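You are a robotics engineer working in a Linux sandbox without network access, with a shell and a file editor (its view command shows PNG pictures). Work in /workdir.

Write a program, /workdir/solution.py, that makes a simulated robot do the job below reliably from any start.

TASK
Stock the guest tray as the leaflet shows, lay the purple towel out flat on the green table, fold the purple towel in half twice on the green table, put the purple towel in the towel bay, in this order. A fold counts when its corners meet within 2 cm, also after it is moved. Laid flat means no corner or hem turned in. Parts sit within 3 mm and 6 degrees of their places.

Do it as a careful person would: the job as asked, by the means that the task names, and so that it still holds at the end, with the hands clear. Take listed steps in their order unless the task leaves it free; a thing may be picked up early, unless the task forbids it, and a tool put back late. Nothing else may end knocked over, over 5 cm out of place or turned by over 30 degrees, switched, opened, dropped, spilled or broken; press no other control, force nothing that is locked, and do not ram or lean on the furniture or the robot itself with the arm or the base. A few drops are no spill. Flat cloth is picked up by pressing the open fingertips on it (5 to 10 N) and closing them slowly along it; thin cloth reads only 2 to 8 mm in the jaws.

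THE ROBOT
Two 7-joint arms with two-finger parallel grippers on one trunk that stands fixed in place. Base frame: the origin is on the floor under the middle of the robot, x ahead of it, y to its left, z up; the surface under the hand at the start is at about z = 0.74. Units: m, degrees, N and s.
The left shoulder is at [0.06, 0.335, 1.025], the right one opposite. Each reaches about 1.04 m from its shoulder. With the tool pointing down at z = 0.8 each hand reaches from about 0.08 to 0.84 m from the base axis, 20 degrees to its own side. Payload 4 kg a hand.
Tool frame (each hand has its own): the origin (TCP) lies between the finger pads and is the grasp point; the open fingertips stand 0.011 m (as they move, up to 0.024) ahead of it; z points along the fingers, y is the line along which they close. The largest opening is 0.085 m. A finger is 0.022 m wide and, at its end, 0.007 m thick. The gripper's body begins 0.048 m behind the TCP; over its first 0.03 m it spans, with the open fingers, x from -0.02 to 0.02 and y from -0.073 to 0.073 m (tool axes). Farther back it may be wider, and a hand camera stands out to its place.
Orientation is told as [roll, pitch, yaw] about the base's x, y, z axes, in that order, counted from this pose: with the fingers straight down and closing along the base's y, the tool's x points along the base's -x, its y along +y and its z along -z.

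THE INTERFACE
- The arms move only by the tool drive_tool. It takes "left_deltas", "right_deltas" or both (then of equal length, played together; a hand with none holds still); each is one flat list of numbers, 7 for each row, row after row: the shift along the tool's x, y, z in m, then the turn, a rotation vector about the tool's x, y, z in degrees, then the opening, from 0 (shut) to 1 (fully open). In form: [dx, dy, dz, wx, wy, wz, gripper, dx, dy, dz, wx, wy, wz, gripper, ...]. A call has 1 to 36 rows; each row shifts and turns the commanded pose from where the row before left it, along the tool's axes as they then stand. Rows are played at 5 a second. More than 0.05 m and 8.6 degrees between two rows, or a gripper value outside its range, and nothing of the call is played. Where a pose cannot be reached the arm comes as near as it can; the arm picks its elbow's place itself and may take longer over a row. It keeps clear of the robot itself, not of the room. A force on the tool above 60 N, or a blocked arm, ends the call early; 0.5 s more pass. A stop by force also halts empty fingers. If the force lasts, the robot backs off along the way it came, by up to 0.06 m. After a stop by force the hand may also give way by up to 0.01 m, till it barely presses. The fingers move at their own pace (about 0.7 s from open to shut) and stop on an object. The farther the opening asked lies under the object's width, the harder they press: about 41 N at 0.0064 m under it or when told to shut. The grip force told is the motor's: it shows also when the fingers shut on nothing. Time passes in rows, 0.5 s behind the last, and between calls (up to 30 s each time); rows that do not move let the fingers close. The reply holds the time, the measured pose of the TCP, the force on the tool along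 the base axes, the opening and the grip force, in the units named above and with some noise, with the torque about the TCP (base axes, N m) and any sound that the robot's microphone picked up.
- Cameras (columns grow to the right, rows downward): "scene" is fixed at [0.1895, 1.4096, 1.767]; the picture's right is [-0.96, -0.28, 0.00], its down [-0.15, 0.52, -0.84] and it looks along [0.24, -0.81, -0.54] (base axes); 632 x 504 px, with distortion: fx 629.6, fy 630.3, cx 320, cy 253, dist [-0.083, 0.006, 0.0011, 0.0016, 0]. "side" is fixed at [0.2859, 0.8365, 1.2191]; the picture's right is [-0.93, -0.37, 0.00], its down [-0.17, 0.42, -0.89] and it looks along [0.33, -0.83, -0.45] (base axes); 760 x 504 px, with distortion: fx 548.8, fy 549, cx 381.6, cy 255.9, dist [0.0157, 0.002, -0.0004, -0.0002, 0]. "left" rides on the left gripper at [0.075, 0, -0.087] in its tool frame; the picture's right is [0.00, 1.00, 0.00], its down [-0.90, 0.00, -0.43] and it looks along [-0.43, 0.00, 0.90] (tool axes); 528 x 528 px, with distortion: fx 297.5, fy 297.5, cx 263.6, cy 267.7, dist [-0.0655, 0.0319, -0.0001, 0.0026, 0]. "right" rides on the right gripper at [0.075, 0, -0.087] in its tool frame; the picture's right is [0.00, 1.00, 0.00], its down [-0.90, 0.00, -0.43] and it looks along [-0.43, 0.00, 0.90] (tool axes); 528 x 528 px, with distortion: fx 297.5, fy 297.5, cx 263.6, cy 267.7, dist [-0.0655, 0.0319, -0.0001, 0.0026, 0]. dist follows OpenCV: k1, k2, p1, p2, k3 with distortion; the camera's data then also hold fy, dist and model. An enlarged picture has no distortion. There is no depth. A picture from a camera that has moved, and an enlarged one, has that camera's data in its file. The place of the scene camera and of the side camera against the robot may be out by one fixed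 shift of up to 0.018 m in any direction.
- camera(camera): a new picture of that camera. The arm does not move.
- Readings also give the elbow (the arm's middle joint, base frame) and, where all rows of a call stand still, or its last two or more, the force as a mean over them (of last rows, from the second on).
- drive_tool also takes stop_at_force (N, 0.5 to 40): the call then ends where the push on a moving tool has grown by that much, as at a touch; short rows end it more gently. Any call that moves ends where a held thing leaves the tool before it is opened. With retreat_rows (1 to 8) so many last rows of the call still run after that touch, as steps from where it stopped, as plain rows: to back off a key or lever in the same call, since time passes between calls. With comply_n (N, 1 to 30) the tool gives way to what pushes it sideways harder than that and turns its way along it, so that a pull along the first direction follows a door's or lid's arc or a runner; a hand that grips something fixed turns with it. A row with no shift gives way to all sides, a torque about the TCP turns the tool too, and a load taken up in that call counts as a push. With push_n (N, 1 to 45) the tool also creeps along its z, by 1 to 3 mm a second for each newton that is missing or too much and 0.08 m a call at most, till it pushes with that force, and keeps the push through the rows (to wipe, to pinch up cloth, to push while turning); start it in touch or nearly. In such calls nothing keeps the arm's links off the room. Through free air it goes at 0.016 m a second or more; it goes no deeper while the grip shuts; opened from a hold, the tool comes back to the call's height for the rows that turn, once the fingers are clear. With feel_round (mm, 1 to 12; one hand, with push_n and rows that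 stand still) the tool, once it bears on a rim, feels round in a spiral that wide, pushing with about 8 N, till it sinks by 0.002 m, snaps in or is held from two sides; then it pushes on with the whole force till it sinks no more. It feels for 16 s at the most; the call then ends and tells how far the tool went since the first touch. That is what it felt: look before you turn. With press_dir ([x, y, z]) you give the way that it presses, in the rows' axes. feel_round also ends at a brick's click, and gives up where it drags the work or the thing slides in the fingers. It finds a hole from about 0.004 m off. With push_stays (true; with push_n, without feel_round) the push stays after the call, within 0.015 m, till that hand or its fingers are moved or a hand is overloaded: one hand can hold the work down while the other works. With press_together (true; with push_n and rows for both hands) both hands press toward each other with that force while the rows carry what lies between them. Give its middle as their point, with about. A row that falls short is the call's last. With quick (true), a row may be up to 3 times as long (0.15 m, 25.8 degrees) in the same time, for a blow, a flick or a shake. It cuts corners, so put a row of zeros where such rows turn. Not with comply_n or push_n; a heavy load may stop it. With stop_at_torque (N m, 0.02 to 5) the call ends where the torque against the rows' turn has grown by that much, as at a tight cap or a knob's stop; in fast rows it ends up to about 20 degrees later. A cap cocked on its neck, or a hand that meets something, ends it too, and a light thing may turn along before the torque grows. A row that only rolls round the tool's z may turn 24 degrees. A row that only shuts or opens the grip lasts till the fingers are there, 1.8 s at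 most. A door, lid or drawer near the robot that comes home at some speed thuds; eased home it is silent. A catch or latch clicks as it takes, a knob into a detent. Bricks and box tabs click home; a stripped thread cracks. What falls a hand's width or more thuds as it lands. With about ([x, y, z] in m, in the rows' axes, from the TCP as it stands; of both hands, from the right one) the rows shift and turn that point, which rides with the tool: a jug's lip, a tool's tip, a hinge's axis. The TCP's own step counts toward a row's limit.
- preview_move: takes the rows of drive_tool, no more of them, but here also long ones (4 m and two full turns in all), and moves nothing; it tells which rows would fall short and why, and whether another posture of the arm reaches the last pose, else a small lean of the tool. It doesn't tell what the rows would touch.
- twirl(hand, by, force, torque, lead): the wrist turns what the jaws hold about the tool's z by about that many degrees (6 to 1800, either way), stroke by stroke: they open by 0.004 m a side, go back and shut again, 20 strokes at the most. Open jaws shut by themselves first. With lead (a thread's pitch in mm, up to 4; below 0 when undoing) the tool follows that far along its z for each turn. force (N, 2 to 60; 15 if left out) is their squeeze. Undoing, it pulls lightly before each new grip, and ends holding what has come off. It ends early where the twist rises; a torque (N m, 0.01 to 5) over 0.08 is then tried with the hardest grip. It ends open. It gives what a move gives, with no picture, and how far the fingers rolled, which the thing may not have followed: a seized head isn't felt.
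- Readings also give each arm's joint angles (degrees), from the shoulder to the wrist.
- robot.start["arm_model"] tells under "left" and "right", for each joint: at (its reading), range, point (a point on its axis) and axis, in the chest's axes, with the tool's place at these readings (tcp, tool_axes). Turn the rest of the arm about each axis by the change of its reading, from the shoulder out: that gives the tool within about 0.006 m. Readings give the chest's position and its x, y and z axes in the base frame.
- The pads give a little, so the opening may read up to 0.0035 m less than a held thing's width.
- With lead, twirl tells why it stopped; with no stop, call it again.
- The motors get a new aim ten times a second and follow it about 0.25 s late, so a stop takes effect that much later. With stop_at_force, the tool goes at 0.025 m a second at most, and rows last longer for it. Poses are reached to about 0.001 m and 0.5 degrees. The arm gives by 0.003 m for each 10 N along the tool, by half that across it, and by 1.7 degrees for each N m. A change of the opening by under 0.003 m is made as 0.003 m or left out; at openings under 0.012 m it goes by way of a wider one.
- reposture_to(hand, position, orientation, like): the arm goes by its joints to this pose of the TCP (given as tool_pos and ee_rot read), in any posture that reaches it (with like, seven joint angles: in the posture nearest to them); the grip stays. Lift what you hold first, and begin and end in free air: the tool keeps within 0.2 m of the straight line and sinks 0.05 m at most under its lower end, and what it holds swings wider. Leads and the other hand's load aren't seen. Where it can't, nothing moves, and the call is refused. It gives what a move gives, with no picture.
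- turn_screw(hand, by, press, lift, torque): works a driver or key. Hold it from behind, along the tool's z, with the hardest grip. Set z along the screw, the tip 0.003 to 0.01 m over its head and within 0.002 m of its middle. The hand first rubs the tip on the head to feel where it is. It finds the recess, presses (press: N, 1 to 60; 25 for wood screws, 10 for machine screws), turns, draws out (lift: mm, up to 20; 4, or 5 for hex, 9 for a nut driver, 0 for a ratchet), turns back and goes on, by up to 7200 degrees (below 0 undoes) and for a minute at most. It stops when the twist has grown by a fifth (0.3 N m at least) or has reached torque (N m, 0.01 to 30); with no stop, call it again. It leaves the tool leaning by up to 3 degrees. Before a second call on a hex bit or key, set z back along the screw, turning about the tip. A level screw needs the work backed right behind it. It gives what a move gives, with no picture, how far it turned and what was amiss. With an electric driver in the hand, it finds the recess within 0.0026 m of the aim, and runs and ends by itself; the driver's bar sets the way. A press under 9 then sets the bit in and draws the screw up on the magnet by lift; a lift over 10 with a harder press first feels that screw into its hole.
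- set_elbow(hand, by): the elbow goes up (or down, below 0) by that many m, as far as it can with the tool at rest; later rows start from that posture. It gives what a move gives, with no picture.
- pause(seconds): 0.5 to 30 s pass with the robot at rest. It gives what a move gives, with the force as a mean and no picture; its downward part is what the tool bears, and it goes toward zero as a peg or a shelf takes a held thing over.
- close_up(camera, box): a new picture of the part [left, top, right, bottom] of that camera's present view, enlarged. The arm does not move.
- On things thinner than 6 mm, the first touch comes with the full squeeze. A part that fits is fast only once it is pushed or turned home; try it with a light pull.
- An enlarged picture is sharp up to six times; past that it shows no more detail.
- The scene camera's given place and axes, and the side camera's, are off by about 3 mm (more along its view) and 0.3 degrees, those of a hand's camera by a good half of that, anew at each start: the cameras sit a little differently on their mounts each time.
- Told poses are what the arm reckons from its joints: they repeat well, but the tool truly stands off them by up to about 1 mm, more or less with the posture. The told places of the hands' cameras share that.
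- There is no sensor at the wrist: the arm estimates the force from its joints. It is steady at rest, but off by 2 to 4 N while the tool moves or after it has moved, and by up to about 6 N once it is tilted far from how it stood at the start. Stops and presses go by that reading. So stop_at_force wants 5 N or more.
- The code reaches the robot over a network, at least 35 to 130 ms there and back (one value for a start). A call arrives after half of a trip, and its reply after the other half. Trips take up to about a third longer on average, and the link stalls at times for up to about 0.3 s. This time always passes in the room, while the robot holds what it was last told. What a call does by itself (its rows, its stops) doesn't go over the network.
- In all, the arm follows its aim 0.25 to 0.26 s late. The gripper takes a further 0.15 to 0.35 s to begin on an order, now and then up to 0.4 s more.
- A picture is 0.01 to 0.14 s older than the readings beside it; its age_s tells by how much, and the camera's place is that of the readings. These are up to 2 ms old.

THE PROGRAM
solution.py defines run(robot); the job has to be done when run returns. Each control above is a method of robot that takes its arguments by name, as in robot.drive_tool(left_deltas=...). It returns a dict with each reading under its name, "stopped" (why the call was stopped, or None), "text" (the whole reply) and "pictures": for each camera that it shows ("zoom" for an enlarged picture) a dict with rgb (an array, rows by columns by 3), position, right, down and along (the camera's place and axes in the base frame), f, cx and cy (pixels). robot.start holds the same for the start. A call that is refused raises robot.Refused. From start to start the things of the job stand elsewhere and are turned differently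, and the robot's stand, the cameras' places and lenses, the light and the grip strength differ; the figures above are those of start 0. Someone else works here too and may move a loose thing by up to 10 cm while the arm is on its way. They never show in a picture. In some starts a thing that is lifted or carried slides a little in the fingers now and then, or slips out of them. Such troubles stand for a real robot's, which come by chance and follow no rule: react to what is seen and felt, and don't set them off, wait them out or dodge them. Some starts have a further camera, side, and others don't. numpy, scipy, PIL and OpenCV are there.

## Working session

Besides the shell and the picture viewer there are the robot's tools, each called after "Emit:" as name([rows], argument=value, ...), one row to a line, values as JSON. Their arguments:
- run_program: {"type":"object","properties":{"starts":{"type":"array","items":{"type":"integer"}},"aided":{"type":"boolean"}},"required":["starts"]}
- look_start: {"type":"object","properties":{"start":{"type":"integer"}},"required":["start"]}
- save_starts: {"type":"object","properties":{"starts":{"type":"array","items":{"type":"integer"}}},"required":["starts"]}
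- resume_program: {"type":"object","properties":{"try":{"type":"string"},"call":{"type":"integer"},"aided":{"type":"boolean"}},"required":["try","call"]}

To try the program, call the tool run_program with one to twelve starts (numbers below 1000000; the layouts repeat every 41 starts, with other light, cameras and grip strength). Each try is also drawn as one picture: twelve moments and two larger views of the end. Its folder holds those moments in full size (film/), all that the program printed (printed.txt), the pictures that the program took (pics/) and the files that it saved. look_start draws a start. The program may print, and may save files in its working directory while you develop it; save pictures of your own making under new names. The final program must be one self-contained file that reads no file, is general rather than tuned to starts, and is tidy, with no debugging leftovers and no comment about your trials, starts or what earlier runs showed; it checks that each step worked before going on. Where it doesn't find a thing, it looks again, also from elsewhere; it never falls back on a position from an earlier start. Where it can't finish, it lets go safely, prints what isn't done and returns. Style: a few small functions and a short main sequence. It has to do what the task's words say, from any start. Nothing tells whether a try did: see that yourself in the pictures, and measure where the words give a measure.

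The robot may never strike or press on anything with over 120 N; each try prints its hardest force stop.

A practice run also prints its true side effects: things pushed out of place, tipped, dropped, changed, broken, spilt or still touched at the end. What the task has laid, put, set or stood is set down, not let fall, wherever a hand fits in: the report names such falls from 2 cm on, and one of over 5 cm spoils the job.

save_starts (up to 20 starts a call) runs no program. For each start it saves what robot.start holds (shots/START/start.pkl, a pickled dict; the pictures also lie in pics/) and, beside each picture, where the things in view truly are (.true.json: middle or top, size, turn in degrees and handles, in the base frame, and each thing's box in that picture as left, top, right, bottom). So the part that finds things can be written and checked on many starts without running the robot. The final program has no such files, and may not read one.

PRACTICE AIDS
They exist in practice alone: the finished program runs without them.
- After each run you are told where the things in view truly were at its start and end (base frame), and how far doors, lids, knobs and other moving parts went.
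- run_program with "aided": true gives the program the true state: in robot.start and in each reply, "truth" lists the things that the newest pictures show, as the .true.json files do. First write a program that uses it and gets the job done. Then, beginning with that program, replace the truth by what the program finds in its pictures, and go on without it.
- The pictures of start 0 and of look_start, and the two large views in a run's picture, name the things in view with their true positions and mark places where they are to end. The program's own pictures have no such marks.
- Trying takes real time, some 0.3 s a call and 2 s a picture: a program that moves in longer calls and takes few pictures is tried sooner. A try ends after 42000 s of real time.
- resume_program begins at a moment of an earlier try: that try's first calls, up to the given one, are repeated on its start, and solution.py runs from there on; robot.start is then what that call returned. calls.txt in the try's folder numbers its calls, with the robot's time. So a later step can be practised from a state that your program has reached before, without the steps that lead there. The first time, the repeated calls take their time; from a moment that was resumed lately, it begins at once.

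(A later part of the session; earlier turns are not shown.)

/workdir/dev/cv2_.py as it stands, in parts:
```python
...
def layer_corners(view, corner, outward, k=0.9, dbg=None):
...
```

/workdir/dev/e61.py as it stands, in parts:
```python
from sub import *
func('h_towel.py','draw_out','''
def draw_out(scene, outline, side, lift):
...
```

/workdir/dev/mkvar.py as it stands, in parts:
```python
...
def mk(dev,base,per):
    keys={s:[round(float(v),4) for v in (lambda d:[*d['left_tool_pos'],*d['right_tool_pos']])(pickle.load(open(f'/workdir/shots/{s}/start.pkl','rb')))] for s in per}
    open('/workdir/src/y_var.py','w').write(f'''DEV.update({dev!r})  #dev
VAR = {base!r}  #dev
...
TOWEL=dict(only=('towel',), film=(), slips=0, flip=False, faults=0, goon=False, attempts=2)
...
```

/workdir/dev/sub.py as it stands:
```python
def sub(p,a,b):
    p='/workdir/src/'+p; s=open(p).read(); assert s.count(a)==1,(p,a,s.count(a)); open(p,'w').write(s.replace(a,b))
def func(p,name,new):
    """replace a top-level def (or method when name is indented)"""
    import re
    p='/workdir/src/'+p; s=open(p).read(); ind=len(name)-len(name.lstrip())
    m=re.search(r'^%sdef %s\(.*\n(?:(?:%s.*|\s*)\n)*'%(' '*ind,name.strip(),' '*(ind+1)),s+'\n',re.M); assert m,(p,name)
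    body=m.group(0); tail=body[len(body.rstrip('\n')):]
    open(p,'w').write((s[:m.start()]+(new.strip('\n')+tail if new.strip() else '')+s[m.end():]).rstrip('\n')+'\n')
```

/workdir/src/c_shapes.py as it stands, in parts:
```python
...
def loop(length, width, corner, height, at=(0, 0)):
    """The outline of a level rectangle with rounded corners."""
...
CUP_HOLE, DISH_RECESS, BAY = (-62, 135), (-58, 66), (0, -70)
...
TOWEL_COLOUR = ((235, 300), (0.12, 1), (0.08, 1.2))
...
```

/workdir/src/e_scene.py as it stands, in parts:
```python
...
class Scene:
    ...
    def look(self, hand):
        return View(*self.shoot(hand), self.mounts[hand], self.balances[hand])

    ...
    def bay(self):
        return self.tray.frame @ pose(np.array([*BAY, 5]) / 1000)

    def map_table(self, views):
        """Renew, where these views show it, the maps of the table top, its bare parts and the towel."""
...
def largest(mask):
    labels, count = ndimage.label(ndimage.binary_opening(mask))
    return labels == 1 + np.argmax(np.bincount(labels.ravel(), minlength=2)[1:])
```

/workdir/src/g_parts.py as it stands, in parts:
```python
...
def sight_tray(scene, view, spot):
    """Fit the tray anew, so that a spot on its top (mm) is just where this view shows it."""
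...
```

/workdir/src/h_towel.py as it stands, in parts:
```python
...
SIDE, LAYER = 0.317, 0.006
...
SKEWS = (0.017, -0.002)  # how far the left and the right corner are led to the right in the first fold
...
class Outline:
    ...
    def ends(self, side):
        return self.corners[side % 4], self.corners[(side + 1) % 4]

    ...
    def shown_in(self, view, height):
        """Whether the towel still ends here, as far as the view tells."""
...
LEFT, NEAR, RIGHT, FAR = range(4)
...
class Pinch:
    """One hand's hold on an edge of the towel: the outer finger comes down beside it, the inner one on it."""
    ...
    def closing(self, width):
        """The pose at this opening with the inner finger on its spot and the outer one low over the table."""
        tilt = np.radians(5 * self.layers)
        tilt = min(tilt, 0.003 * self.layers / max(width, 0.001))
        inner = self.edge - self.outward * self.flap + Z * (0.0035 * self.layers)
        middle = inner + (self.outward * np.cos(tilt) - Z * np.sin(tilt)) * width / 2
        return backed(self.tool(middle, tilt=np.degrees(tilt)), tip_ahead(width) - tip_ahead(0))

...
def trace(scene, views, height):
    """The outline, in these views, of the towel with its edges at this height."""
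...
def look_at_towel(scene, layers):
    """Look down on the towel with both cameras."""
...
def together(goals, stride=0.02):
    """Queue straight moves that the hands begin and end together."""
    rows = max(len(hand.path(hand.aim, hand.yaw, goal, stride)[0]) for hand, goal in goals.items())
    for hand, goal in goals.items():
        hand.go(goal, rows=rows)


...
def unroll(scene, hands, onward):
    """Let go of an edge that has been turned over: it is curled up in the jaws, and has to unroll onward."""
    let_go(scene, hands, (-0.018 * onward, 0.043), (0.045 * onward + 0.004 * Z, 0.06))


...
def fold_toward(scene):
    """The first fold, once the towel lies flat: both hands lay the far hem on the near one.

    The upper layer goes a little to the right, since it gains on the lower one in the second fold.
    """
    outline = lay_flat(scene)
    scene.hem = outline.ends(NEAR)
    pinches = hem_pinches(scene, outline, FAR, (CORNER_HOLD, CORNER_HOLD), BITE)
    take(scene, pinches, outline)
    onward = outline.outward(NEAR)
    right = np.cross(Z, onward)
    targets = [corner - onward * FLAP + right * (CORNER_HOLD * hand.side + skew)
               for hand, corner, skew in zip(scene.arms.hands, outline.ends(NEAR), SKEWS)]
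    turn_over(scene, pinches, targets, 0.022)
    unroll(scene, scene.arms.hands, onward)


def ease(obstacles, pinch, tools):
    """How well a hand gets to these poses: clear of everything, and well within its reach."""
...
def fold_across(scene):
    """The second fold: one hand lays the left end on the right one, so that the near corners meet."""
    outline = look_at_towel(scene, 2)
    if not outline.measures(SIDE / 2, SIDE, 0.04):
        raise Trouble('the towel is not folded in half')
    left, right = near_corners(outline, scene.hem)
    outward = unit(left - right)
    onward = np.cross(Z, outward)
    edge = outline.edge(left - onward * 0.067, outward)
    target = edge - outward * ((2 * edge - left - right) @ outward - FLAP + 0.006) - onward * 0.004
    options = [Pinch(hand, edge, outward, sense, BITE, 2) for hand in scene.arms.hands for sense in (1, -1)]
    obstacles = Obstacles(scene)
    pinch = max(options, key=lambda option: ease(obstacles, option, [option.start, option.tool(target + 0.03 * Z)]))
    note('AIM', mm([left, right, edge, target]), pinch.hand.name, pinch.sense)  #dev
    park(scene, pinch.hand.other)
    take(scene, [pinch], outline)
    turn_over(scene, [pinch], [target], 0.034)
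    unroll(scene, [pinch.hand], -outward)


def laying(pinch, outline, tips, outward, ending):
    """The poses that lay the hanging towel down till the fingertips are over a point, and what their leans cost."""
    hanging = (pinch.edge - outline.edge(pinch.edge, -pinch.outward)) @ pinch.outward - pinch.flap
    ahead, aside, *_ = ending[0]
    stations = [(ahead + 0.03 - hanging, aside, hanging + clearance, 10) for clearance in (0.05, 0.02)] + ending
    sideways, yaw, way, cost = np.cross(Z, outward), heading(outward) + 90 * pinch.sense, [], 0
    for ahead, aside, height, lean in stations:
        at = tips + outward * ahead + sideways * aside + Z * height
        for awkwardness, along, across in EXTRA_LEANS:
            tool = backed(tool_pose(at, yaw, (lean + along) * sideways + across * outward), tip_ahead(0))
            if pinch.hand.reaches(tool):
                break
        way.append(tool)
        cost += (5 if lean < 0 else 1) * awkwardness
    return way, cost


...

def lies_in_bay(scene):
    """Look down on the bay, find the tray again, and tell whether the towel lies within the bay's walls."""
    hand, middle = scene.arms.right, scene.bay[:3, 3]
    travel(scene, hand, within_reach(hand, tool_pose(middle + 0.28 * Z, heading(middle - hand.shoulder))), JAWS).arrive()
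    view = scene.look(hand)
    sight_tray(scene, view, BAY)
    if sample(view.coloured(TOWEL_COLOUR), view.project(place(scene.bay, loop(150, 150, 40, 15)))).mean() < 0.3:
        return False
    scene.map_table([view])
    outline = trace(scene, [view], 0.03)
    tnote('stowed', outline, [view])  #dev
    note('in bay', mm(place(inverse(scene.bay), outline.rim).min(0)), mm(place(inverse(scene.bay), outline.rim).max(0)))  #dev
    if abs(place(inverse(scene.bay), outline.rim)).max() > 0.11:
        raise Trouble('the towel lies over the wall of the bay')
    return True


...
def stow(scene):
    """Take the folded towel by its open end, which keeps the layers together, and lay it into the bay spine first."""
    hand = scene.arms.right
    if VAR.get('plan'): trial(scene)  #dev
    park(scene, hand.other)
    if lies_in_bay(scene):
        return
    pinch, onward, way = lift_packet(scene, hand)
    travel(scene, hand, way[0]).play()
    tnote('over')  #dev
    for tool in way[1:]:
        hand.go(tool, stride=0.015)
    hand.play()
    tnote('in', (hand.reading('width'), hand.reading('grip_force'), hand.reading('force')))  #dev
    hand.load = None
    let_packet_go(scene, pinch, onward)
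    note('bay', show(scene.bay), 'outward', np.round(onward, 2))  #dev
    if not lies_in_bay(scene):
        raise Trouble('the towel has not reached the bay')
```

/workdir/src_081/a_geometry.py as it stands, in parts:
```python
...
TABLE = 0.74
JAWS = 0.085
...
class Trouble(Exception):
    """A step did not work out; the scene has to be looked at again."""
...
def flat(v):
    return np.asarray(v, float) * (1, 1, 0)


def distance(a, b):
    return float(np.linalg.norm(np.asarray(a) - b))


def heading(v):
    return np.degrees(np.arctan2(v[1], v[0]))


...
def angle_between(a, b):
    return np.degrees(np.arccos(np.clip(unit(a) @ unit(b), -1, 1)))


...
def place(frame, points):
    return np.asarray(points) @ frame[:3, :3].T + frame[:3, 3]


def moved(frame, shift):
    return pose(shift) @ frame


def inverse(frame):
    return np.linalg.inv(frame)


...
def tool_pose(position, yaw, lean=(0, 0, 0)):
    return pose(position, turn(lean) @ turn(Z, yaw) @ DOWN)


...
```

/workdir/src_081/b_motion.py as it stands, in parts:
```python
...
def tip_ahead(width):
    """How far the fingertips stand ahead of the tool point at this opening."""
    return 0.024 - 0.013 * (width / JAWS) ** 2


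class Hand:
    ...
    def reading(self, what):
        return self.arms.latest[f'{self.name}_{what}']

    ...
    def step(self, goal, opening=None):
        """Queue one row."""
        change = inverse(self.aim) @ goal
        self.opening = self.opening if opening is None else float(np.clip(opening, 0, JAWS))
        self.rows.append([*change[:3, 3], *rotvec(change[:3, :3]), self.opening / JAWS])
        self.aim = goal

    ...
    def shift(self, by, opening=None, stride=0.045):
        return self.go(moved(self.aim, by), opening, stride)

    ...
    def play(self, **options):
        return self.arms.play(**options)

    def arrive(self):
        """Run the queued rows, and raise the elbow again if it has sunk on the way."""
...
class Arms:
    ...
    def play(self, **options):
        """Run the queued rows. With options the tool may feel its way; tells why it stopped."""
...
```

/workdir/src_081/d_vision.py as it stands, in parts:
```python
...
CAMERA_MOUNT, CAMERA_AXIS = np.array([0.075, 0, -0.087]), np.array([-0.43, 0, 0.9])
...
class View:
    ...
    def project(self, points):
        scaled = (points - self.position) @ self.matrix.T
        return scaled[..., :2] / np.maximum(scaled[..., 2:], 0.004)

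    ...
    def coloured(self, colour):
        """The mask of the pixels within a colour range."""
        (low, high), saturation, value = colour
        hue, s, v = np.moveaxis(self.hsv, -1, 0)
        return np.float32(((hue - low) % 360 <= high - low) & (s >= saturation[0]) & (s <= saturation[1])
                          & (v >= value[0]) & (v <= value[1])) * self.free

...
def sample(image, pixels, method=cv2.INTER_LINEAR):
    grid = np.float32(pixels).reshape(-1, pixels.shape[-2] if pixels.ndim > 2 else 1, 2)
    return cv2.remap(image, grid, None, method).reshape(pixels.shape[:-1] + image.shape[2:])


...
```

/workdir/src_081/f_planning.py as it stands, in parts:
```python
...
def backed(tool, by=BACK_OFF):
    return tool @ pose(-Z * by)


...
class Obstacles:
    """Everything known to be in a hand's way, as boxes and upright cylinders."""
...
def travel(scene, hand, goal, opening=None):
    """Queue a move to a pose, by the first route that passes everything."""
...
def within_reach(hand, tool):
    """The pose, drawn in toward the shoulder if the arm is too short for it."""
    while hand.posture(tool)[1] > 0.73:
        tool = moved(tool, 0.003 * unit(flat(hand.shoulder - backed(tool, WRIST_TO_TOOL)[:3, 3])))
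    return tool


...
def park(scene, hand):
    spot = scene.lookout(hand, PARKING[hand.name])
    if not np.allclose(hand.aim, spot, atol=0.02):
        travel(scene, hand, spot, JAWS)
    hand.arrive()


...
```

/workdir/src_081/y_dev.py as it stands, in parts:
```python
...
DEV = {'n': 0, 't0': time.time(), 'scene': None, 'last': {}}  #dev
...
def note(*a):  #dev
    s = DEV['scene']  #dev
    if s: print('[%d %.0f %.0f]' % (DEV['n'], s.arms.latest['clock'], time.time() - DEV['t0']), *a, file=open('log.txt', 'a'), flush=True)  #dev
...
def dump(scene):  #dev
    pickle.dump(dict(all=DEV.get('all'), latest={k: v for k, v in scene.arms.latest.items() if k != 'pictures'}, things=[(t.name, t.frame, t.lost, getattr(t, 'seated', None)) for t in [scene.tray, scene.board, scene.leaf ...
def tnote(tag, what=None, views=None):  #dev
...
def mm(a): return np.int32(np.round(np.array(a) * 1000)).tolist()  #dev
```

```bash
cd /workdir && cp -r src src_084 && cd dev && python3 - <<'E'
from sub import *
func('h_towel.py','take','''def hover(scene, pinches):
    for pinch in pinches:
        travel(scene, pinch.hand, backed(pinch.start, 0.06), pinch.width)
    scene.arms.play()
    for pinch in pinches:
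        pinch.hand.arrive()


def draw_in(scene, pinches, rest=0):
    """Press the open fingertips down, and draw the outer finger in to this opening while the inner one holds still."""
    together({pinch.hand: moved(pinch.start, 0.002 * Z) for pinch in pinches})
    scene.arms.play()
    for pinch in pinches:
        widths = np.clip(pinch.width * np.arange(13, -4, -1) / 11, rest, pinch.width)
        offset = pinch.hand.aim @ inverse(pinch.start)
        for leading, width in zip(widths[1:], widths):
            pinch.hand.step(offset @ pinch.closing((leading + width) / 2), width)
    scene.arms.play(push_n=7)


def take(scene, pinches, outline=None):
    """Pinch up the towel, if it still has this outline."""
    hover(scene, pinches)
    if outline and not outline.shown_in(scene.look(pinches[-1].hand), LAYER * pinches[-1].layers):
        raise Trouble('the towel is no longer where it was')
    draw_in(scene, pinches)
    tnote('pinched', [(p.hand.name, p.hand.reading('width'), 'G%.1f' % p.hand.reading('grip_force'), p.hand.reading('force'), np.round(p.hand.aim[:3, 3], 4), round((p.edge - place(p.hand.aim, 0.024 * Z)) @ p.outward, 4), p.hand.reading('joint angles')) for p in pinches])  #dev
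    for pinch in pinches:
        if not min(0.0026 * pinch.layers, 0.008) < pinch.hand.reading('width') < 0.012 + 0.003 * pinch.layers:
            raise Trouble('the fingers missed the towel')
''')
sub('h_towel.py','''def laying(pinch,''','''def layer_corners(scene, hand, corner, axes):
    """Look straight down on the folded towel's corners. Tells where the top one is, and the lower one that stands out most."""
    tool = tool_pose(corner + 0.15 * Z, hand.yaw)
    travel(scene, hand, within_reach(hand, moved(tool, flat(corner - place(tool, CAMERA_MOUNT)))), JAWS).arrive()
    view, steps = scene.look(hand), np.arange(-0.06, 0.025, 0.001)
    points = corner + steps[:, None, None] * axes[0] + steps[:, None] * axes[1]
    towel = largest(sample(view.coloured(TOWEL_COLOUR), view.project(points)) > 0.5)
    shade = ndimage.gaussian_filter(sample(view.rgb, view.project(points))[..., 1], 0.7)
    top = largest(towel & (shade > 0.9 * ndimage.maximum_filter(shade * ndimage.binary_erosion(towel), 7)))
    upper, *lower = (points[mask][(points[mask] @ weights @ [1, 1]).argmax()]
                     for mask, weights in ((top, axes.T), (towel, axes.T * (2, 1)), (towel, axes.T * (1, 2))))
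    cnote(view, corner, axes, upper, lower)  #dev
    return upper, max(lower, key=lambda point: distance(point, upper))


def even_corners(scene, outline, open_end, floor):
    """Tuck in a lower corner of the folded towel for as long as one stands far out from under the top one."""
    hand, axes = scene.arms.right, np.array([open_end, np.cross(open_end, Z)])
    corner = flat(max(outline.corners, key=lambda corner: corner @ axes.sum(0))) + Z * (floor + 0.014)
    for _ in range(2):
        upper, lower = layer_corners(scene, hand, corner, axes)
        outward, along = sorted(axes, key=lambda axis: (upper - lower) @ axis)
        proud = (lower - upper) @ outward
        if proud < 0.011 or distance(upper, lower) < VAR.get('limit', 0.017):
            return
        V = VAR['kinds'][int(DEV['rng'].integers(len(VAR['kinds'])))]; note('TUCK', V)  #dev
        edge, obstacles = lower - 0.013 * along - V['face'] * outward, Obstacles(scene)
        options = [Pinch(hand, edge, outward, sense, proud + V['hold'], 2) for sense in (1, -1)]
        worth, pinch = max(((ease(obstacles, option, [option.start]), option) for option in options), key=by_score)
        note('   ease', round(worth, 4))  #dev
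        if worth < -0.01:
            return
        hover(scene, [pinch])
        draw_in(scene, [pinch], pinch.width - proud + V['rest'])
        note('   pressed', hand.reading('force'), round(place(hand.aim, tip_ahead(hand.opening) * Z)[2] - floor, 4))  #dev
        hand.shift(0.04 * Z, stride=0.01).play()


def laying(pinch,''')
sub('h_towel.py','''    unroll(scene, [pinch.hand], -outward)
''','''    unroll(scene, [pinch.hand], -outward)
    outline = look_at_towel(scene, 4)
    park(scene, scene.arms.left)
    even_corners(scene, outline, -outward, TABLE)
''')
func('h_towel.py','lies_in_bay','''def seen_in_bay(scene):
    """Look down on the bay and find the tray again. Tells the towel's outline, if it lies within the bay's walls."""
    hand, middle = scene.arms.right, scene.bay[:3, 3]
    travel(scene, hand, within_reach(hand, tool_pose(middle + 0.28 * Z, heading(middle - hand.shoulder))), JAWS).arrive()
    view = scene.look(hand)
    sight_tray(scene, view, BAY)
    if sample(view.coloured(TOWEL_COLOUR), view.project(place(scene.bay, loop(150, 150, 40, 15)))).mean() < 0.3:
        return None
    scene.map_table([view])
    outline = trace(scene, [view], 0.03)
    tnote('stowed', outline, [view])  #dev
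    note('in bay', mm(place(inverse(scene.bay), outline.rim).min(0)), mm(place(inverse(scene.bay), outline.rim).max(0)))  #dev
    if abs(place(inverse(scene.bay), outline.rim)).max() > 0.11:
        raise Trouble('the towel lies over the wall of the bay')
    return outline
''')
sub('h_towel.py','''    if lies_in_bay(scene):
        return
''','''    if seen_in_bay(scene):
        return
''')
sub('h_towel.py','''    if not lies_in_bay(scene):
        raise Trouble('the towel has not reached the bay')''','''    if not (outline := seen_in_bay(scene)):
        raise Trouble('the towel has not reached the bay')
    even_corners(scene, outline, onward, scene.bay[2, 3])''')
sub('h_towel.py',"for hand, corner, skew in zip(scene.arms.hands, outline.ends(NEAR), SKEWS)]","for hand, corner, skew in zip(scene.arms.hands, outline.ends(NEAR), VAR.get('skews', SKEWS))]")
open('/workdir/src/y_dev.py','a').write('''def cnote(view, corner, axes, upper, lower):  #dev
    t = [t for t in DEV.get('truth') or [] if t['name'] == 'purple towel' and 'own_corners' in t]  #dev
    q = np.array(t[0]['own_corners']) if t else np.zeros((4, 3)); l = max(lower, key=lambda point: distance(point, upper))  #dev
    note('CORNERS', repr((mm((l - upper) @ axes.T), mm((upper - q[1]) @ axes.T), mm((q - corner) @ axes.T), mm(q[:, 2] - corner[2] + 0.014), round(corner[2], 3), round(angle_between(view.position - corner, Z)))))  #dev
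    pickle.dump(dict(true=q, corner=corner, axes=axes, views=[(np.uint8(np.clip(view.rgb * 200, 0, 255)), view.position, view.matrix, np.packbits(view.free))]), open('c%03d.pkl' % DEV['n'], 'wb'))  #dev
''')
E
python3 -c "
from mkvar import *
mk(dict(TOWEL, attempts=2), dict(skews=(0.004,-0.002), limit=0.013, kinds=[dict(face=0.007,hold=0.035,rest=0.007),dict(face=0.007,hold=0.05,rest=0.007),dict(face=0.010,hold=0.035,rest=0.009)]), {})"
```

```text
2231 solution.py
```

Emit:
run_program(starts=[740,743,746,749,753,756,759,762,765,768,773,778], aided=true)

```text
start 740: the program ran to its end; ended at 213 s after 96 calls; force stops 0; side effects: none; picture: runs/085_start740/film.png
truly, at the start (base frame, m): guest tray middle [0.523, -0.495, 0.753], turned -97.0 degrees; green rinsing cup middle [0.317, 0.295, 0.784], turned -155.0 degrees; green cup lid middle [0.405, 0.251, 0.761], turned -93.0 degrees; shampoo bottle middle [0.569, 0.128, 0.79], turned -93.0 degrees; body wash bottle middle [0.499, 0.132, 0.79], turned -93.0 degrees; white soap dish middle [0.34, 0.154, 0.756], turned -93.0 degrees; yellow soap bar middle [0.42, 0.15, 0.759], turned -93.0 degrees; toothbrush box middle [0.58, 0.263, 0.827], turned -93.0 degrees; toothbrush box middle [0.578, 0.203, 0.827], turned -93.0 degrees; purple towel middle [0.531, -0.154, 0.754], its own corners [[0.681, -0.061, 0.743], [0.449, 0.036, 0.744], [0.393, -0.25, 0.743], [0.577, -0.341, 0.758]], 63% lying open; green table top [0.67, -0.15, 0.74], turned -90.0 degrees; towel bay top [0.453, -0.487, 0.745], turned -97.0 degrees; grey parts board middle [0.457, 0.194, 0.753], turned -93.0 degrees
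truly, at the end (base frame, m): guest tray middle [0.523, -0.495, 0.753], turned -97.0 degrees; green rinsing cup middle [0.317, 0.295, 0.784], turned -155.0 degrees; green cup lid middle [0.405, 0.251, 0.761], turned -93.0 degrees; shampoo bottle middle [0.569, 0.128, 0.79], turned -93.0 degrees; body wash bottle middle [0.499, 0.132, 0.79], turned -93.0 degrees; white soap dish middle [0.34, 0.154, 0.756], turned -93.0 degrees; yellow soap bar middle [0.42, 0.15, 0.759], turned -93.0 degrees; toothbrush box middle [0.58, 0.263, 0.827], turned -93.0 degrees; toothbrush box middle [0.578, 0.203, 0.827], turned -93.0 degrees; purple towel middle [0.45, -0.492, 0.757], its own corners [[0.353, -0.554, 0.753], [0.358, -0.536, 0.766], [0.356, -0.537, 0.748], [0.358, -0.545, 0.752]], 27% lying open; green table top [0.67, -0.15, 0.74], turned -90.0 degrees; towel bay top [0.453, -0.487, 0.745], turned -97.0 degrees; grey parts board middle [0.457, 0.194, 0.753], turned -93.0 degrees

start 743: the program ran to its end; ended at 196 s after 104 calls; force stops 0; side effects: none; picture: runs/085_start743/film.png
truly, at the start (base frame, m): guest tray middle [0.642, -0.515, 0.753], turned 14.0 degrees; green rinsing cup middle [0.568, 0.348, 0.784], turned -94.0 degrees; green cup lid middle [0.478, 0.355, 0.761], turned -94.0 degrees; shampoo bottle middle [0.639, 0.227, 0.79], turned -94.0 degrees; body wash bottle middle [0.569, 0.233, 0.79], turned -94.0 degrees; white soap dish middle [0.376, 0.197, 0.755], turned 112.0 degrees; yellow soap bar middle [0.491, 0.253, 0.759], turned -94.0 degrees; toothbrush box middle [0.654, 0.362, 0.827], turned -94.0 degrees; toothbrush box middle [0.65, 0.302, 0.827], turned -94.0 degrees; purple towel middle [0.581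, -0.08, 0.754], its own corners [[0.712, 0.039, 0.743], [0.466, 0.093, 0.744], [0.463, -0.199, 0.743], [0.659, -0.255, 0.758]], 63% lying open; green table top [0.72, -0.05, 0.74], turned -90.0 degrees; towel bay top [0.659, -0.583, 0.745], turned 14.0 degrees; grey parts board middle [0.529, 0.296, 0.753], turned -94.0 degrees
truly, at the end (base frame, m): guest tray middle [0.642, -0.515, 0.753], turned 14.0 degrees; green rinsing cup middle [0.568, 0.348, 0.784], turned -94.0 degrees; green cup lid middle [0.478, 0.355, 0.761], turned -94.0 degrees; shampoo bottle middle [0.639, 0.227, 0.79], turned -94.0 degrees; body wash bottle middle [0.569, 0.233, 0.79], turned -94.0 degrees; white soap dish middle [0.376, 0.197, 0.755], turned 112.0 degrees; yellow soap bar middle [0.491, 0.253, 0.759], turned -94.0 degrees; toothbrush box middle [0.654, 0.362, 0.827], turned -94.0 degrees; toothbrush box middle [0.65, 0.302, 0.827], turned -94.0 degrees; purple towel middle [0.659, -0.588, 0.76], its own corners [[0.6, -0.685, 0.748], [0.595, -0.665, 0.768], [0.61, -0.671, 0.748], [0.59, -0.668, 0.753]], 27% lying open; green table top [0.72, -0.05, 0.74], turned -90.0 degrees; towel bay top [0.659, -0.583, 0.745], turned 14.0 degrees; grey parts board middle [0.529, 0.296, 0.753], turned -94.0 degrees
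truly, parts that move: brown carton back wall turns from 90 (shut) to 0 (open) degrees: 178 at the start, 178 to 178 on the way, 178 at the end; brown carton back bottom flap turns from 90 (shut) to 0 (open) degrees: 0 at the start, 0 to 0 on the way, 0 at the end; brown carton right bottom flap turns from 90 (shut) to 0 (open) degrees: -0 at the start, -0 to -0 on the way, -0 at the end; brown carton front bottom flap turns from 90 (shut) to 0 (open) degrees: 0 at the start, 0 to 0 on the way, 0 at the end; brown carton left bottom flap turns from 90 (shut) to 0 (open) degrees: 0 at the start, 0 to 0 on the way, 0 at the end
Trouble: the right hand fell short

start 746: the program ran to its end; ended at 152 s after 77 calls; force stops 0; side effects: none; picture: runs/085_start746/film.png
truly, at the start (base frame, m): guest tray middle [0.616, -0.453, 0.753], turned -64.0 degrees; green rinsing cup middle [0.541, 0.354, 0.784], turned -84.0 degrees; green cup lid middle [0.364, 0.344, 0.761], turned -94.0 degrees; shampoo bottle middle [0.634, 0.249, 0.79], turned -84.0 degrees; body wash bottle middle [0.564, 0.241, 0.79], turned -84.0 degrees; white soap dish middle [0.398, 0.264, 0.756], turned -7.0 degrees; yellow soap bar middle [0.483, 0.247, 0.759], turned -84.0 degrees; toothbrush box middle [0.624, 0.384, 0.827], turned -84.0 degrees; toothbrush box middle [0.63, 0.324, 0.827], turned -84.0 degrees; purple towel middle [0.608, -0.024, 0.754], its own corners [[0.738, 0.095, 0.743], [0.493, 0.149, 0.744], [0.49, -0.143, 0.743], [0.687, -0.199, 0.758]], 63% lying open; green table top [0.72, -0.05, 0.74], turned -90.0 degrees; towel bay top [0.553, -0.484, 0.745], turned -64.0 degrees; grey parts board middle [0.513, 0.296, 0.753], turned -84.0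 degrees
truly, at the end (base frame, m): guest tray middle [0.616, -0.453, 0.753], turned -64.0 degrees; green rinsing cup middle [0.541, 0.354, 0.784], turned -84.0 degrees; green cup lid middle [0.364, 0.344, 0.761], turned -94.0 degrees; shampoo bottle middle [0.634, 0.249, 0.79], turned -84.0 degrees; body wash bottle middle [0.564, 0.241, 0.79], turned -84.0 degrees; white soap dish middle [0.398, 0.264, 0.756], turned -7.0 degrees; yellow soap bar middle [0.483, 0.247, 0.759], turned -84.0 degrees; toothbrush box middle [0.624, 0.384, 0.827], turned -84.0 degrees; toothbrush box middle [0.63, 0.324, 0.827], turned -84.0 degrees; purple towel middle [0.557, -0.488, 0.757], its own corners [[0.509, -0.589, 0.757], [0.515, -0.579, 0.767], [0.503, -0.579, 0.748], [0.505, -0.586, 0.753]], 27% lying open; green table top [0.72, -0.05, 0.74], turned -90.0 degrees; towel bay top [0.553, -0.484, 0.745], turned -64.0 degrees; grey parts board middle [0.513, 0.296, 0.753], turned -84.0 degrees

start 749: the program ran to its end; ended at 214 s after 103 calls; force stops 0; side effects: none; picture: runs/085_start749/film.png
truly, at the start (base frame, m): guest tray middle [0.507, -0.523, 0.753], turned -51.0 degrees; green rinsing cup middle [0.511, 0.313, 0.784], turned -91.0 degrees; green cup lid middle [0.421, 0.315, 0.761], turned -91.0 degrees; shampoo bottle middle [0.283, 0.321, 0.755], turned -89.0 degrees; body wash bottle middle [0.519, 0.198, 0.79], turned -91.0 degrees; white soap dish middle [0.327, 0.177, 0.756], turned -108.0 degrees; yellow soap bar middle [0.44, 0.214, 0.759], turned -91.0 degrees; toothbrush box middle [0.596, 0.332, 0.827], turned -91.0 degrees; toothbrush box middle [0.596, 0.272, 0.827], turned -91.0 degrees; purple towel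 middle [0.489, -0.128, 0.754], its own corners [[0.636, -0.029, 0.743], [0.401, 0.06, 0.744], [0.355, -0.228, 0.743], [0.541, -0.312, 0.758]], 63% lying open; green table top [0.67, -0.1, 0.74], turned -90.0 degrees; towel bay top [0.453, -0.567, 0.745], turned -51.0 degrees; grey parts board middle [0.475, 0.259, 0.753], turned -91.0 degrees
truly, at the end (base frame, m): guest tray middle [0.507, -0.523, 0.753], turned -51.0 degrees; green rinsing cup middle [0.511, 0.313, 0.784], turned -91.0 degrees; green cup lid middle [0.421, 0.315, 0.761], turned -91.0 degrees; shampoo bottle middle [0.283, 0.321, 0.755], turned -89.0 degrees; body wash bottle middle [0.519, 0.198, 0.79], turned -91.0 degrees; white soap dish middle [0.327, 0.177, 0.756], turned -108.0 degrees; yellow soap bar middle [0.44, 0.214, 0.759], turned -91.0 degrees; toothbrush box middle [0.596, 0.332, 0.827], turned -91.0 degrees; toothbrush box middle [0.596, 0.272, 0.827], turned -91.0 degrees; purple towel middle [0.444, -0.564, 0.758], its own corners [[0.335, -0.56, 0.757], [0.346, -0.544, 0.769], [0.338, -0.543, 0.748], [0.333, -0.549, 0.755]], 28% lying open; green table top [0.67, -0.1, 0.74], turned -90.0 degrees; towel bay top [0.453, -0.567, 0.745], turned -51.0 degrees; grey parts board middle [0.475, 0.259, 0.753], turned -91.0 degrees
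Trouble: stopped in row 5 (right hand): the held thing left the tool; the commanded pose is now the measured one

start 753: the program ran to its end; ended at 263 s after 124 calls; force stops 0; side effects: none; picture: runs/085_start753/film.png
truly, at the start (base frame, m): guest tray middle [0.744, -0.578, 0.753], turned 39.0 degrees; green rinsing cup middle [0.608, 0.287, 0.784], turned -90.0 degrees; green cup lid middle [0.518, 0.288, 0.761], turned -90.0 degrees; shampoo bottle middle [0.687, 0.171, 0.79], turned -90.0 degrees; body wash bottle middle [0.617, 0.172, 0.79], turned -90.0 degrees; white soap dish middle [0.407, 0.177, 0.754], turned 158.0 degrees; yellow soap bar middle [0.432, 0.306, 0.759], turned -104.0 degrees; toothbrush box middle [0.693, 0.306, 0.827], turned -90.0 degrees; toothbrush box middle [0.692, 0.246, 0.827], turned -90.0 degrees; purple towel middle [0.582, -0.121, 0.754], its own corners [[0.709, 0.002, 0.743], [0.462, 0.048, 0.744], [0.468, -0.244, 0.743], [0.666, -0.294, 0.758]], 62% lying open; green table top [0.77, -0.1, 0.74], turned -90.0 degrees; towel bay top [0.788, -0.633, 0.745], turned 39.0 degrees; grey parts board middle [0.572, 0.232, 0.753], turned -90.0 degrees
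truly, at the end (base frame, m): guest tray middle [0.744, -0.578, 0.753], turned 39.0 degrees; green rinsing cup middle [0.608, 0.287, 0.784], turned -90.0 degrees; green cup lid middle [0.518, 0.288, 0.761], turned -90.0 degrees; shampoo bottle middle [0.687, 0.171, 0.79], turned -90.0 degrees; body wash bottle middle [0.617, 0.172, 0.79], turned -90.0 degrees; white soap dish middle [0.407, 0.177, 0.754], turned 158.0 degrees; yellow soap bar middle [0.432, 0.306, 0.759], turned -104.0 degrees; toothbrush box middle [0.693, 0.306, 0.827], turned -90.0 degrees; toothbrush box middle [0.692, 0.246, 0.827], turned -90.0 degrees; purple towel middle [0.785, -0.634, 0.757], its own corners [[0.77, -0.748, 0.751], [0.751, -0.731, 0.766], [0.753, -0.731, 0.748], [0.759, -0.737, 0.753]], 28% lying open; green table top [0.77, -0.1, 0.74], turned -90.0 degrees; towel bay top [0.788, -0.633, 0.745], turned 39.0 degrees; grey parts board middle [0.572, 0.232, 0.753], turned -90.0 degrees
truly, parts that move: brown carton back bottom flap turns from 90 (shut) to 0 (open) degrees: 0 at the start, 0 to 0 on the way, 0 at the end; brown carton front bottom flap turns from 90 (shut) to 0 (open) degrees: 0 at the start, 0 to 0 on the way, 0 at the end; brown carton left bottom flap turns from 90 (shut) to 0 (open) degrees: 0 at the start, 0 to 0 on the way, 0 at the end
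Trouble: the right hand fell short

start 756: the program ran to its end; ended at 176 s after 86 calls; force stops 0; side effects: none; picture: runs/085_start756/film.png
truly, at the start (base frame, m): guest tray middle [0.663, -0.374, 0.753], turned -19.0 degrees; green rinsing cup middle [0.62, 0.43, 0.784], turned -95.0 degrees; green cup lid middle [0.53, 0.438, 0.761], turned -95.0 degrees; shampoo bottle middle [0.689, 0.308, 0.79], turned -95.0 degrees; body wash bottle middle [0.464, 0.324, 0.79], turned 55.0 degrees; white soap dish middle [0.449, 0.475, 0.756], turned 178.0 degrees; yellow soap bar middle [0.541, 0.336, 0.759], turned -95.0 degrees; toothbrush box middle [0.706, 0.442, 0.827], turned -95.0 degrees; toothbrush box middle [0.701, 0.383, 0.827], turned -95.0 degrees; purple towel middle [0.591, 0.07, 0.754], its own corners [[0.755, 0.138, 0.743], [0.542, 0.272, 0.744], [0.439, -0.001, 0.743], [0.605, -0.121, 0.758]], 63% lying open; green table top [0.77, 0.05, 0.74], turned -90.0 degrees; towel bay top [0.64, -0.44, 0.745], turned -19.0 degrees; grey parts board middle [0.58, 0.378, 0.753], turned -95.0 degrees
truly, at the end (base frame, m): guest tray middle [0.663, -0.374, 0.753], turned -19.0 degrees; green rinsing cup middle [0.62, 0.43, 0.784], turned -95.0 degrees; green cup lid middle [0.53, 0.438, 0.761], turned -95.0 degrees; shampoo bottle middle [0.689, 0.308, 0.79], turned -95.0 degrees; body wash bottle middle [0.464, 0.324, 0.79], turned 55.0 degrees; white soap dish middle [0.449, 0.475, 0.756], turned 178.0 degrees; yellow soap bar middle [0.541, 0.336, 0.759], turned -95.0 degrees; toothbrush box middle [0.706, 0.442, 0.827], turned -95.0 degrees; toothbrush box middle [0.701, 0.383, 0.827], turned -95.0 degrees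; purple towel middle [0.479, -0.011, 0.752], its own corners [[0.399, -0.088, 0.745], [0.396, -0.071, 0.766], [0.397, -0.077, 0.743], [0.395, -0.074, 0.749]], 27% lying open; green table top [0.77, 0.05, 0.74], turned -90.0 degrees; towel bay top [0.64, -0.44, 0.745], turned -19.0 degrees; grey parts board middle [0.58, 0.378, 0.753], turned -95.0 degrees
truly, parts that move: brown carton right bottom flap turns from 90 (shut) to 0 (open) degrees: -0 at the start, -0 to -0 on the way, -0 at the end; brown carton back bottom flap turns from 90 (shut) to 0 (open) degrees: 0 at the start, 0 to 0 on the way, 0 at the end; brown carton front bottom flap turns from 90 (shut) to 0 (open) degrees: 0 at the start, 0 to 0 on the way, 0 at the end; brown carton left bottom flap turns from 90 (shut) to 0 (open) degrees: 0 at the start, 0 to 0 on the way, 0 at the end
Trouble: stopped in row 5 (right hand): the held thing left the tool; the commanded pose is now the measured one
Trouble: the towel is not folded in half
Stopped (too many attempts). Not done: fold the towel again; put the towel in the bay

start 759: the program ran to its end; ended at 238 s after 110 calls; force stops 0; side effects: none; picture: runs/085_start759/film.png
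truly, at the start (base frame, m): guest tray middle [0.656, -0.426, 0.753], turned -40.0 degrees; green rinsing cup middle [0.609, 0.399, 0.784], turned -94.0 degrees; green cup lid middle [0.519, 0.405, 0.761], turned -94.0 degrees; shampoo bottle middle [0.441, 0.271, 0.79], turned 14.0 degrees; body wash bottle middle [0.454, 0.411, 0.79], turned 168.0 degrees; white soap dish middle [0.404, 0.348, 0.754], turned 180.0 degrees; yellow soap bar middle [0.533, 0.304, 0.759], turned -94.0 degrees; toothbrush box middle [0.695, 0.414, 0.827], turned -94.0 degrees; toothbrush box middle [0.691, 0.354, 0.827], turned -94.0 degrees; purple towel middle [0.626, 0.026, 0.754], its own corners [[0.754, 0.147, 0.743], [0.508, 0.197, 0.744], [0.51, -0.095, 0.743], [0.707, -0.148, 0.758]], 63% lying open; green table top [0.77, 0.0, 0.74], turned -90.0 degrees; towel bay top [0.611, -0.48, 0.745], turned -40.0 degrees; grey parts board middle [0.571, 0.347, 0.753], turned -94.0 degrees
truly, at the end (base frame, m): guest tray middle [0.656, -0.426, 0.753], turned -40.0 degrees; green rinsing cup middle [0.609, 0.399, 0.784], turned -94.0 degrees; green cup lid middle [0.519, 0.405, 0.761], turned -94.0 degrees; shampoo bottle middle [0.441, 0.271, 0.79], turned 14.0 degrees; body wash bottle middle [0.454, 0.411, 0.79], turned 168.0 degrees; white soap dish middle [0.404, 0.348, 0.754], turned 180.0 degrees; yellow soap bar middle [0.533, 0.304, 0.759], turned -94.0 degrees; toothbrush box middle [0.695, 0.414, 0.827], turned -94.0 degrees; toothbrush box middle [0.691, 0.354, 0.827], turned -94.0 degrees; purple towel middle [0.614, -0.484, 0.758], its own corners [[0.621, -0.599, 0.749], [0.603, -0.588, 0.765], [0.608, -0.59, 0.748], [0.612, -0.586, 0.753]], 27% lying open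; green table top [0.77, 0.0, 0.74], turned -90.0 degrees; towel bay top [0.611, -0.48, 0.745], turned -40.0 degrees; grey parts board middle [0.571, 0.347, 0.753], turned -94.0 degrees

start 762: the program ran to its end; ended at 252 s after 124 calls; force stops 0; side effects: none; picture: runs/085_start762/film.png
truly, at the start (base frame, m): guest tray middle [0.671, -0.319, 0.753], turned -96.0 degrees; green rinsing cup middle [0.656, 0.382, 0.784], turned -88.0 degrees; green cup lid middle [0.566, 0.379, 0.761], turned -88.0 degrees; shampoo bottle middle [0.74, 0.269, 0.79], turned -88.0 degrees; body wash bottle middle [0.67, 0.267, 0.79], turned -88.0 degrees; white soap dish middle [0.454, 0.365, 0.754], turned 130.0 degrees; yellow soap bar middle [0.487, 0.258, 0.759], turned 75.0 degrees; toothbrush box middle [0.741, 0.404, 0.827], turned -88.0 degrees; toothbrush box middle [0.743, 0.344, 0.827], turned -88.0 degrees; purple towel middle [0.626, 0.012, 0.754], its own corners [[0.787, 0.084, 0.743], [0.571, 0.213, 0.744], [0.476, -0.064, 0.743], [0.645, -0.179, 0.758]], 63% lying open; green table top [0.82, 0.0, 0.74], turned -90.0 degrees; towel bay top [0.601, -0.311, 0.745], turned -96.0 degrees; grey parts board middle [0.623, 0.326, 0.753], turned -88.0 degrees; dried plum tin middle [0.513, -0.19, 0.561], turned -90.0 degrees
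truly, at the end (base frame, m): guest tray middle [0.671, -0.319, 0.753], turned -96.0 degrees; green rinsing cup middle [0.656, 0.382, 0.784], turned -88.0 degrees; green cup lid middle [0.566, 0.379, 0.761], turned -88.0 degrees; shampoo bottle middle [0.74, 0.269, 0.79], turned -88.0 degrees; body wash bottle middle [0.67, 0.267, 0.79], turned -88.0 degrees; white soap dish middle [0.454, 0.365, 0.754], turned 130.0 degrees; yellow soap bar middle [0.487, 0.258, 0.759], turned 75.0 degrees; toothbrush box middle [0.741, 0.404, 0.827], turned -88.0 degrees; toothbrush box middle [0.743, 0.344, 0.827], turned -88.0 degrees; purple towel middle [0.597, -0.314, 0.758], its own corners [[0.505, -0.382, 0.748], [0.501, -0.358, 0.764], [0.505, -0.353, 0.748], [0.506, -0.369, 0.75]], 28% lying open; green table top [0.82, 0.0, 0.74], turned -90.0 degrees; towel bay top [0.601, -0.311, 0.745], turned -96.0 degrees; grey parts board middle [0.623, 0.326, 0.753], turned -88.0 degrees
truly, parts that move: brown carton right bottom flap turns from 90 (shut) to 0 (open) degrees: -0 at the start, -0 to -0 on the way, -0 at the end; brown carton front bottom flap turns from 90 (shut) to 0 (open) degrees: 0 at the start, 0 to 0 on the way, 0 at the end; brown carton back bottom flap turns from 90 (shut) to 0 (open) degrees: 0 at the start, 0 to 0 on the way, 0 at the end; brown carton back wall turns from 90 (shut) to 0 (open) degrees: 178 at the start, 178 to 178 on the way, 178 at the end; brown carton left wall turns from 90 (shut) to 0 (open) degrees: 2 at the start, 2 to 2 on the way, 2 at the end; brown carton left bottom flap turns from 90 (shut) to 0 (open) degrees: 0 at the start, 0 to 0 on the way, 0 at the end
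Trouble: stopped in row 5 (right hand): the held thing left the tool; the commanded pose is now the measured one

start 765: the program ran to its end; ended at 181 s after 83 calls; force stops 0; side effects: none; picture: runs/085_start765/film.png
truly, at the start (base frame, m): guest tray middle [0.469, -0.391, 0.753], turned -104.0 degrees; green rinsing cup middle [0.283, 0.397, 0.784], turned 32.0 degrees; green cup lid middle [0.365, 0.355, 0.761], turned -90.0 degrees; shampoo bottle middle [0.535, 0.24, 0.79], turned -90.0 degrees; body wash bottle middle [0.465, 0.24, 0.79], turned -90.0 degrees; white soap dish middle [0.278, 0.238, 0.756], turned -40.0 degrees; yellow soap bar middle [0.385, 0.255, 0.759], turned -90.0 degrees; toothbrush box middle [0.54, 0.375, 0.827], turned -90.0 degrees; toothbrush box middle [0.54, 0.315, 0.827], turned -90.0 degrees; purple towel middle [0.461, -0.05, 0.754], its own corners [[0.597, 0.065, 0.743], [0.353, 0.128, 0.744], [0.338, -0.164, 0.743], [0.533, -0.227, 0.758]], 63% lying open; green table top [0.62, -0.05, 0.74], turned -90.0 degrees; towel bay top [0.401, -0.374, 0.745], turned -104.0 degrees; leaflet middle [0.798, -0.14, 0.873], turned -85.0 degrees; grey parts board middle [0.42, 0.3, 0.753], turned -90.0 degrees
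truly, at the end (base frame, m): guest tray middle [0.469, -0.391, 0.753], turned -104.0 degrees; green rinsing cup middle [0.283, 0.397, 0.784], turned 32.0 degrees; green cup lid middle [0.365, 0.355, 0.761], turned -90.0 degrees; shampoo bottle middle [0.535, 0.24, 0.79], turned -90.0 degrees; body wash bottle middle [0.465, 0.24, 0.79], turned -90.0 degrees; white soap dish middle [0.278, 0.238, 0.756], turned -40.0 degrees; yellow soap bar middle [0.385, 0.255, 0.759], turned -90.0 degrees; toothbrush box middle [0.54, 0.375, 0.827], turned -90.0 degrees; toothbrush box middle [0.54, 0.315, 0.827], turned -90.0 degrees; purple towel middle [0.391, -0.384, 0.757], its own corners [[0.295, -0.444, 0.749], [0.302, -0.427, 0.767], [0.291, -0.422, 0.748], [0.291, -0.423, 0.757]], 28% lying open; green table top [0.62, -0.05, 0.74], turned -90.0 degrees; towel bay top [0.401, -0.374, 0.745], turned -104.0 degrees; grey parts board middle [0.42, 0.3, 0.753], turned -90.0 degrees

start 768: the program ran to its end; ended at 272 s after 125 calls; force stops 0; side effects: none; picture: runs/085_start768/film.png
truly, at the start (base frame, m): guest tray middle [0.641, -0.502, 0.753], turned -55.0 degrees; green rinsing cup middle [0.6, 0.342, 0.784], turned -94.0 degrees; green cup lid middle [0.51, 0.348, 0.761], turned -94.0 degrees; shampoo bottle middle [0.427, 0.355, 0.79], turned -4.0 degrees; body wash bottle middle [0.449, 0.44, 0.755], turned -3.0 degrees; white soap dish middle [0.417, 0.264, 0.756], turned 71.0 degrees; yellow soap bar middle [0.523, 0.247, 0.759], turned -94.0 degrees; toothbrush box middle [0.686, 0.356, 0.827], turned -94.0 degrees; toothbrush box middle [0.682, 0.296, 0.827], turned -94.0 degrees; purple towel middle [0.569, -0.049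, 0.754], its own corners [[0.7, 0.069, 0.743], [0.455, 0.125, 0.744], [0.45, -0.167, 0.743], [0.646, -0.225, 0.758]], 62% lying open; green table top [0.77, -0.05, 0.74], turned -90.0 degrees; towel bay top [0.584, -0.542, 0.745], turned -55.0 degrees; grey parts board middle [0.561, 0.289, 0.753], turned -94.0 degrees
truly, at the end (base frame, m): guest tray middle [0.641, -0.502, 0.753], turned -55.0 degrees; green rinsing cup middle [0.6, 0.342, 0.784], turned -94.0 degrees; green cup lid middle [0.51, 0.348, 0.761], turned -94.0 degrees; shampoo bottle middle [0.427, 0.355, 0.79], turned -4.0 degrees; body wash bottle middle [0.449, 0.44, 0.755], turned -3.0 degrees; white soap dish middle [0.417, 0.264, 0.756], turned 71.0 degrees; yellow soap bar middle [0.523, 0.247, 0.759], turned -94.0 degrees; toothbrush box middle [0.686, 0.356, 0.827], turned -94.0 degrees; toothbrush box middle [0.682, 0.296, 0.827], turned -94.0 degrees; purple towel middle [0.577, -0.546, 0.758], its own corners [[0.567, -0.667, 0.748], [0.546, -0.649, 0.762], [0.538, -0.629, 0.748], [0.55, -0.649, 0.75]], 29% lying open; green table top [0.77, -0.05, 0.74], turned -90.0 degrees; towel bay top [0.584, -0.542, 0.745], turned -55.0 degrees; grey parts board middle [0.561, 0.289, 0.753], turned -94.0 degrees

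start 773: the program ran to its end; ended at 242 s after 110 calls; force stops 0; side effects: none; picture: runs/085_start773/film.png
truly, at the start (base frame, m): guest tray middle [0.745, -0.462, 0.753], turned 106.0 degrees; green rinsing cup middle [0.412, 0.356, 0.784], turned -70.0 degrees; green cup lid middle [0.499, 0.355, 0.761], turned -87.0 degrees; shampoo bottle middle [0.675, 0.248, 0.79], turned -87.0 degrees; body wash bottle middle [0.605, 0.245, 0.79], turned -87.0 degrees; white soap dish middle [0.434, 0.249, 0.756], turned 37.0 degrees; yellow soap bar middle [0.524, 0.256, 0.759], turned -87.0 degrees; toothbrush box middle [0.673, 0.383, 0.827], turned -87.0 degrees; toothbrush box middle [0.676, 0.323, 0.827], turned -87.0 degrees; purple towel middle [0.568, -0.036, 0.754], its own corners [[0.662, 0.114, 0.743], [0.411, 0.1, 0.744], [0.486, -0.182, 0.743], [0.69, -0.184, 0.758]], 63% lying open; green table top [0.77, -0.05, 0.74], turned -90.0 degrees; towel bay top [0.812, -0.442, 0.745], turned 106.0 degrees
truly, at the end (base frame, m): guest tray middle [0.745, -0.462, 0.753], turned 106.0 degrees; green rinsing cup middle [0.412, 0.356, 0.784], turned -70.0 degrees; green cup lid middle [0.499, 0.355, 0.761], turned -87.0 degrees; shampoo bottle middle [0.675, 0.248, 0.79], turned -87.0 degrees; body wash bottle middle [0.605, 0.245, 0.79], turned -87.0 degrees; white soap dish middle [0.434, 0.249, 0.756], turned 37.0 degrees; yellow soap bar middle [0.524, 0.256, 0.759], turned -87.0 degrees; toothbrush box middle [0.673, 0.383, 0.827], turned -87.0 degrees; toothbrush box middle [0.676, 0.323, 0.827], turned -87.0 degrees; purple towel middle [0.811, -0.451, 0.758], its own corners [[0.751, -0.55, 0.749], [0.747, -0.53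, 0.768], [0.743, -0.526, 0.748], [0.744, -0.535, 0.752]], 27% lying open; green table top [0.77, -0.05, 0.74], turned -90.0 degrees; towel bay top [0.812, -0.442, 0.745], turned 106.0 degrees; grey parts board middle [0.557, 0.303, 0.753], turned -87.0 degrees
truly, parts that move: brown carton back bottom flap turns from 90 (shut) to 0 (open) degrees: 0 at the start, 0 to 0 on the way, 0 at the end; brown carton front bottom flap turns from 90 (shut) to 0 (open) degrees: 0 at the start, 0 to 0 on the way, 0 at the end; brown carton left bottom flap turns from 90 (shut) to 0 (open) degrees: 0 at the start, 0 to 0 on the way, 0 at the end
Trouble: the right hand fell short

start 778: the program ran to its end; ended at 212 s after 104 calls; force stops 0; side effects: none; picture: runs/085_start778/film.png
truly, at the start (base frame, m): guest tray middle [0.732, -0.438, 0.753], turned 105.0 degrees; green rinsing cup middle [0.605, 0.321, 0.784], turned -92.0 degrees; green cup lid middle [0.429, 0.354, 0.761], turned -147.0 degrees; shampoo bottle middle [0.682, 0.204, 0.79], turned -92.0 degrees; body wash bottle middle [0.612, 0.206, 0.79], turned -92.0 degrees; white soap dish middle [0.413, 0.214, 0.755], turned -24.0 degrees; yellow soap bar middle [0.532, 0.223, 0.759], turned -92.0 degrees; toothbrush box middle [0.691, 0.338, 0.827], turned -92.0 degrees; toothbrush box middle [0.689, 0.278, 0.827], turned -92.0 degrees; purple towel middle [0.633, -0.009, 0.754], its own corners [[0.771, 0.102, 0.743], [0.523, 0.167, 0.75], [0.508, -0.121, 0.743], [0.7, -0.189, 0.758]], 62% lying open; green table top [0.77, -0.05, 0.74], turned -90.0 degrees; towel bay top [0.8, -0.42, 0.745], turned 105.0 degrees; grey parts board middle [0.568, 0.267, 0.753],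 turned -92.0 degrees
truly, at the end (base frame, m): guest tray middle [0.732, -0.438, 0.753], turned 105.0 degrees; green rinsing cup middle [0.605, 0.321, 0.784], turned -92.0 degrees; green cup lid middle [0.429, 0.354, 0.761], turned -147.0 degrees; shampoo bottle middle [0.682, 0.204, 0.79], turned -92.0 degrees; body wash bottle middle [0.612, 0.206, 0.79], turned -92.0 degrees; white soap dish middle [0.413, 0.214, 0.755], turned -24.0 degrees; yellow soap bar middle [0.532, 0.223, 0.759], turned -92.0 degrees; toothbrush box middle [0.691, 0.338, 0.827], turned -92.0 degrees; toothbrush box middle [0.689, 0.278, 0.827], turned -92.0 degrees; purple towel middle [0.796, -0.428, 0.757], its own corners [[0.746, -0.531, 0.749], [0.74, -0.51, 0.767], [0.738, -0.519, 0.748], [0.735, -0.517, 0.755]], 27% lying open; green table top [0.77, -0.05, 0.74], turned -90.0 degrees; towel bay top [0.8, -0.42, 0.745], turned 105.0 degrees; grey parts board middle [0.568, 0.267, 0.753], turned -92.0 degrees
Trouble: the right hand fell short
```

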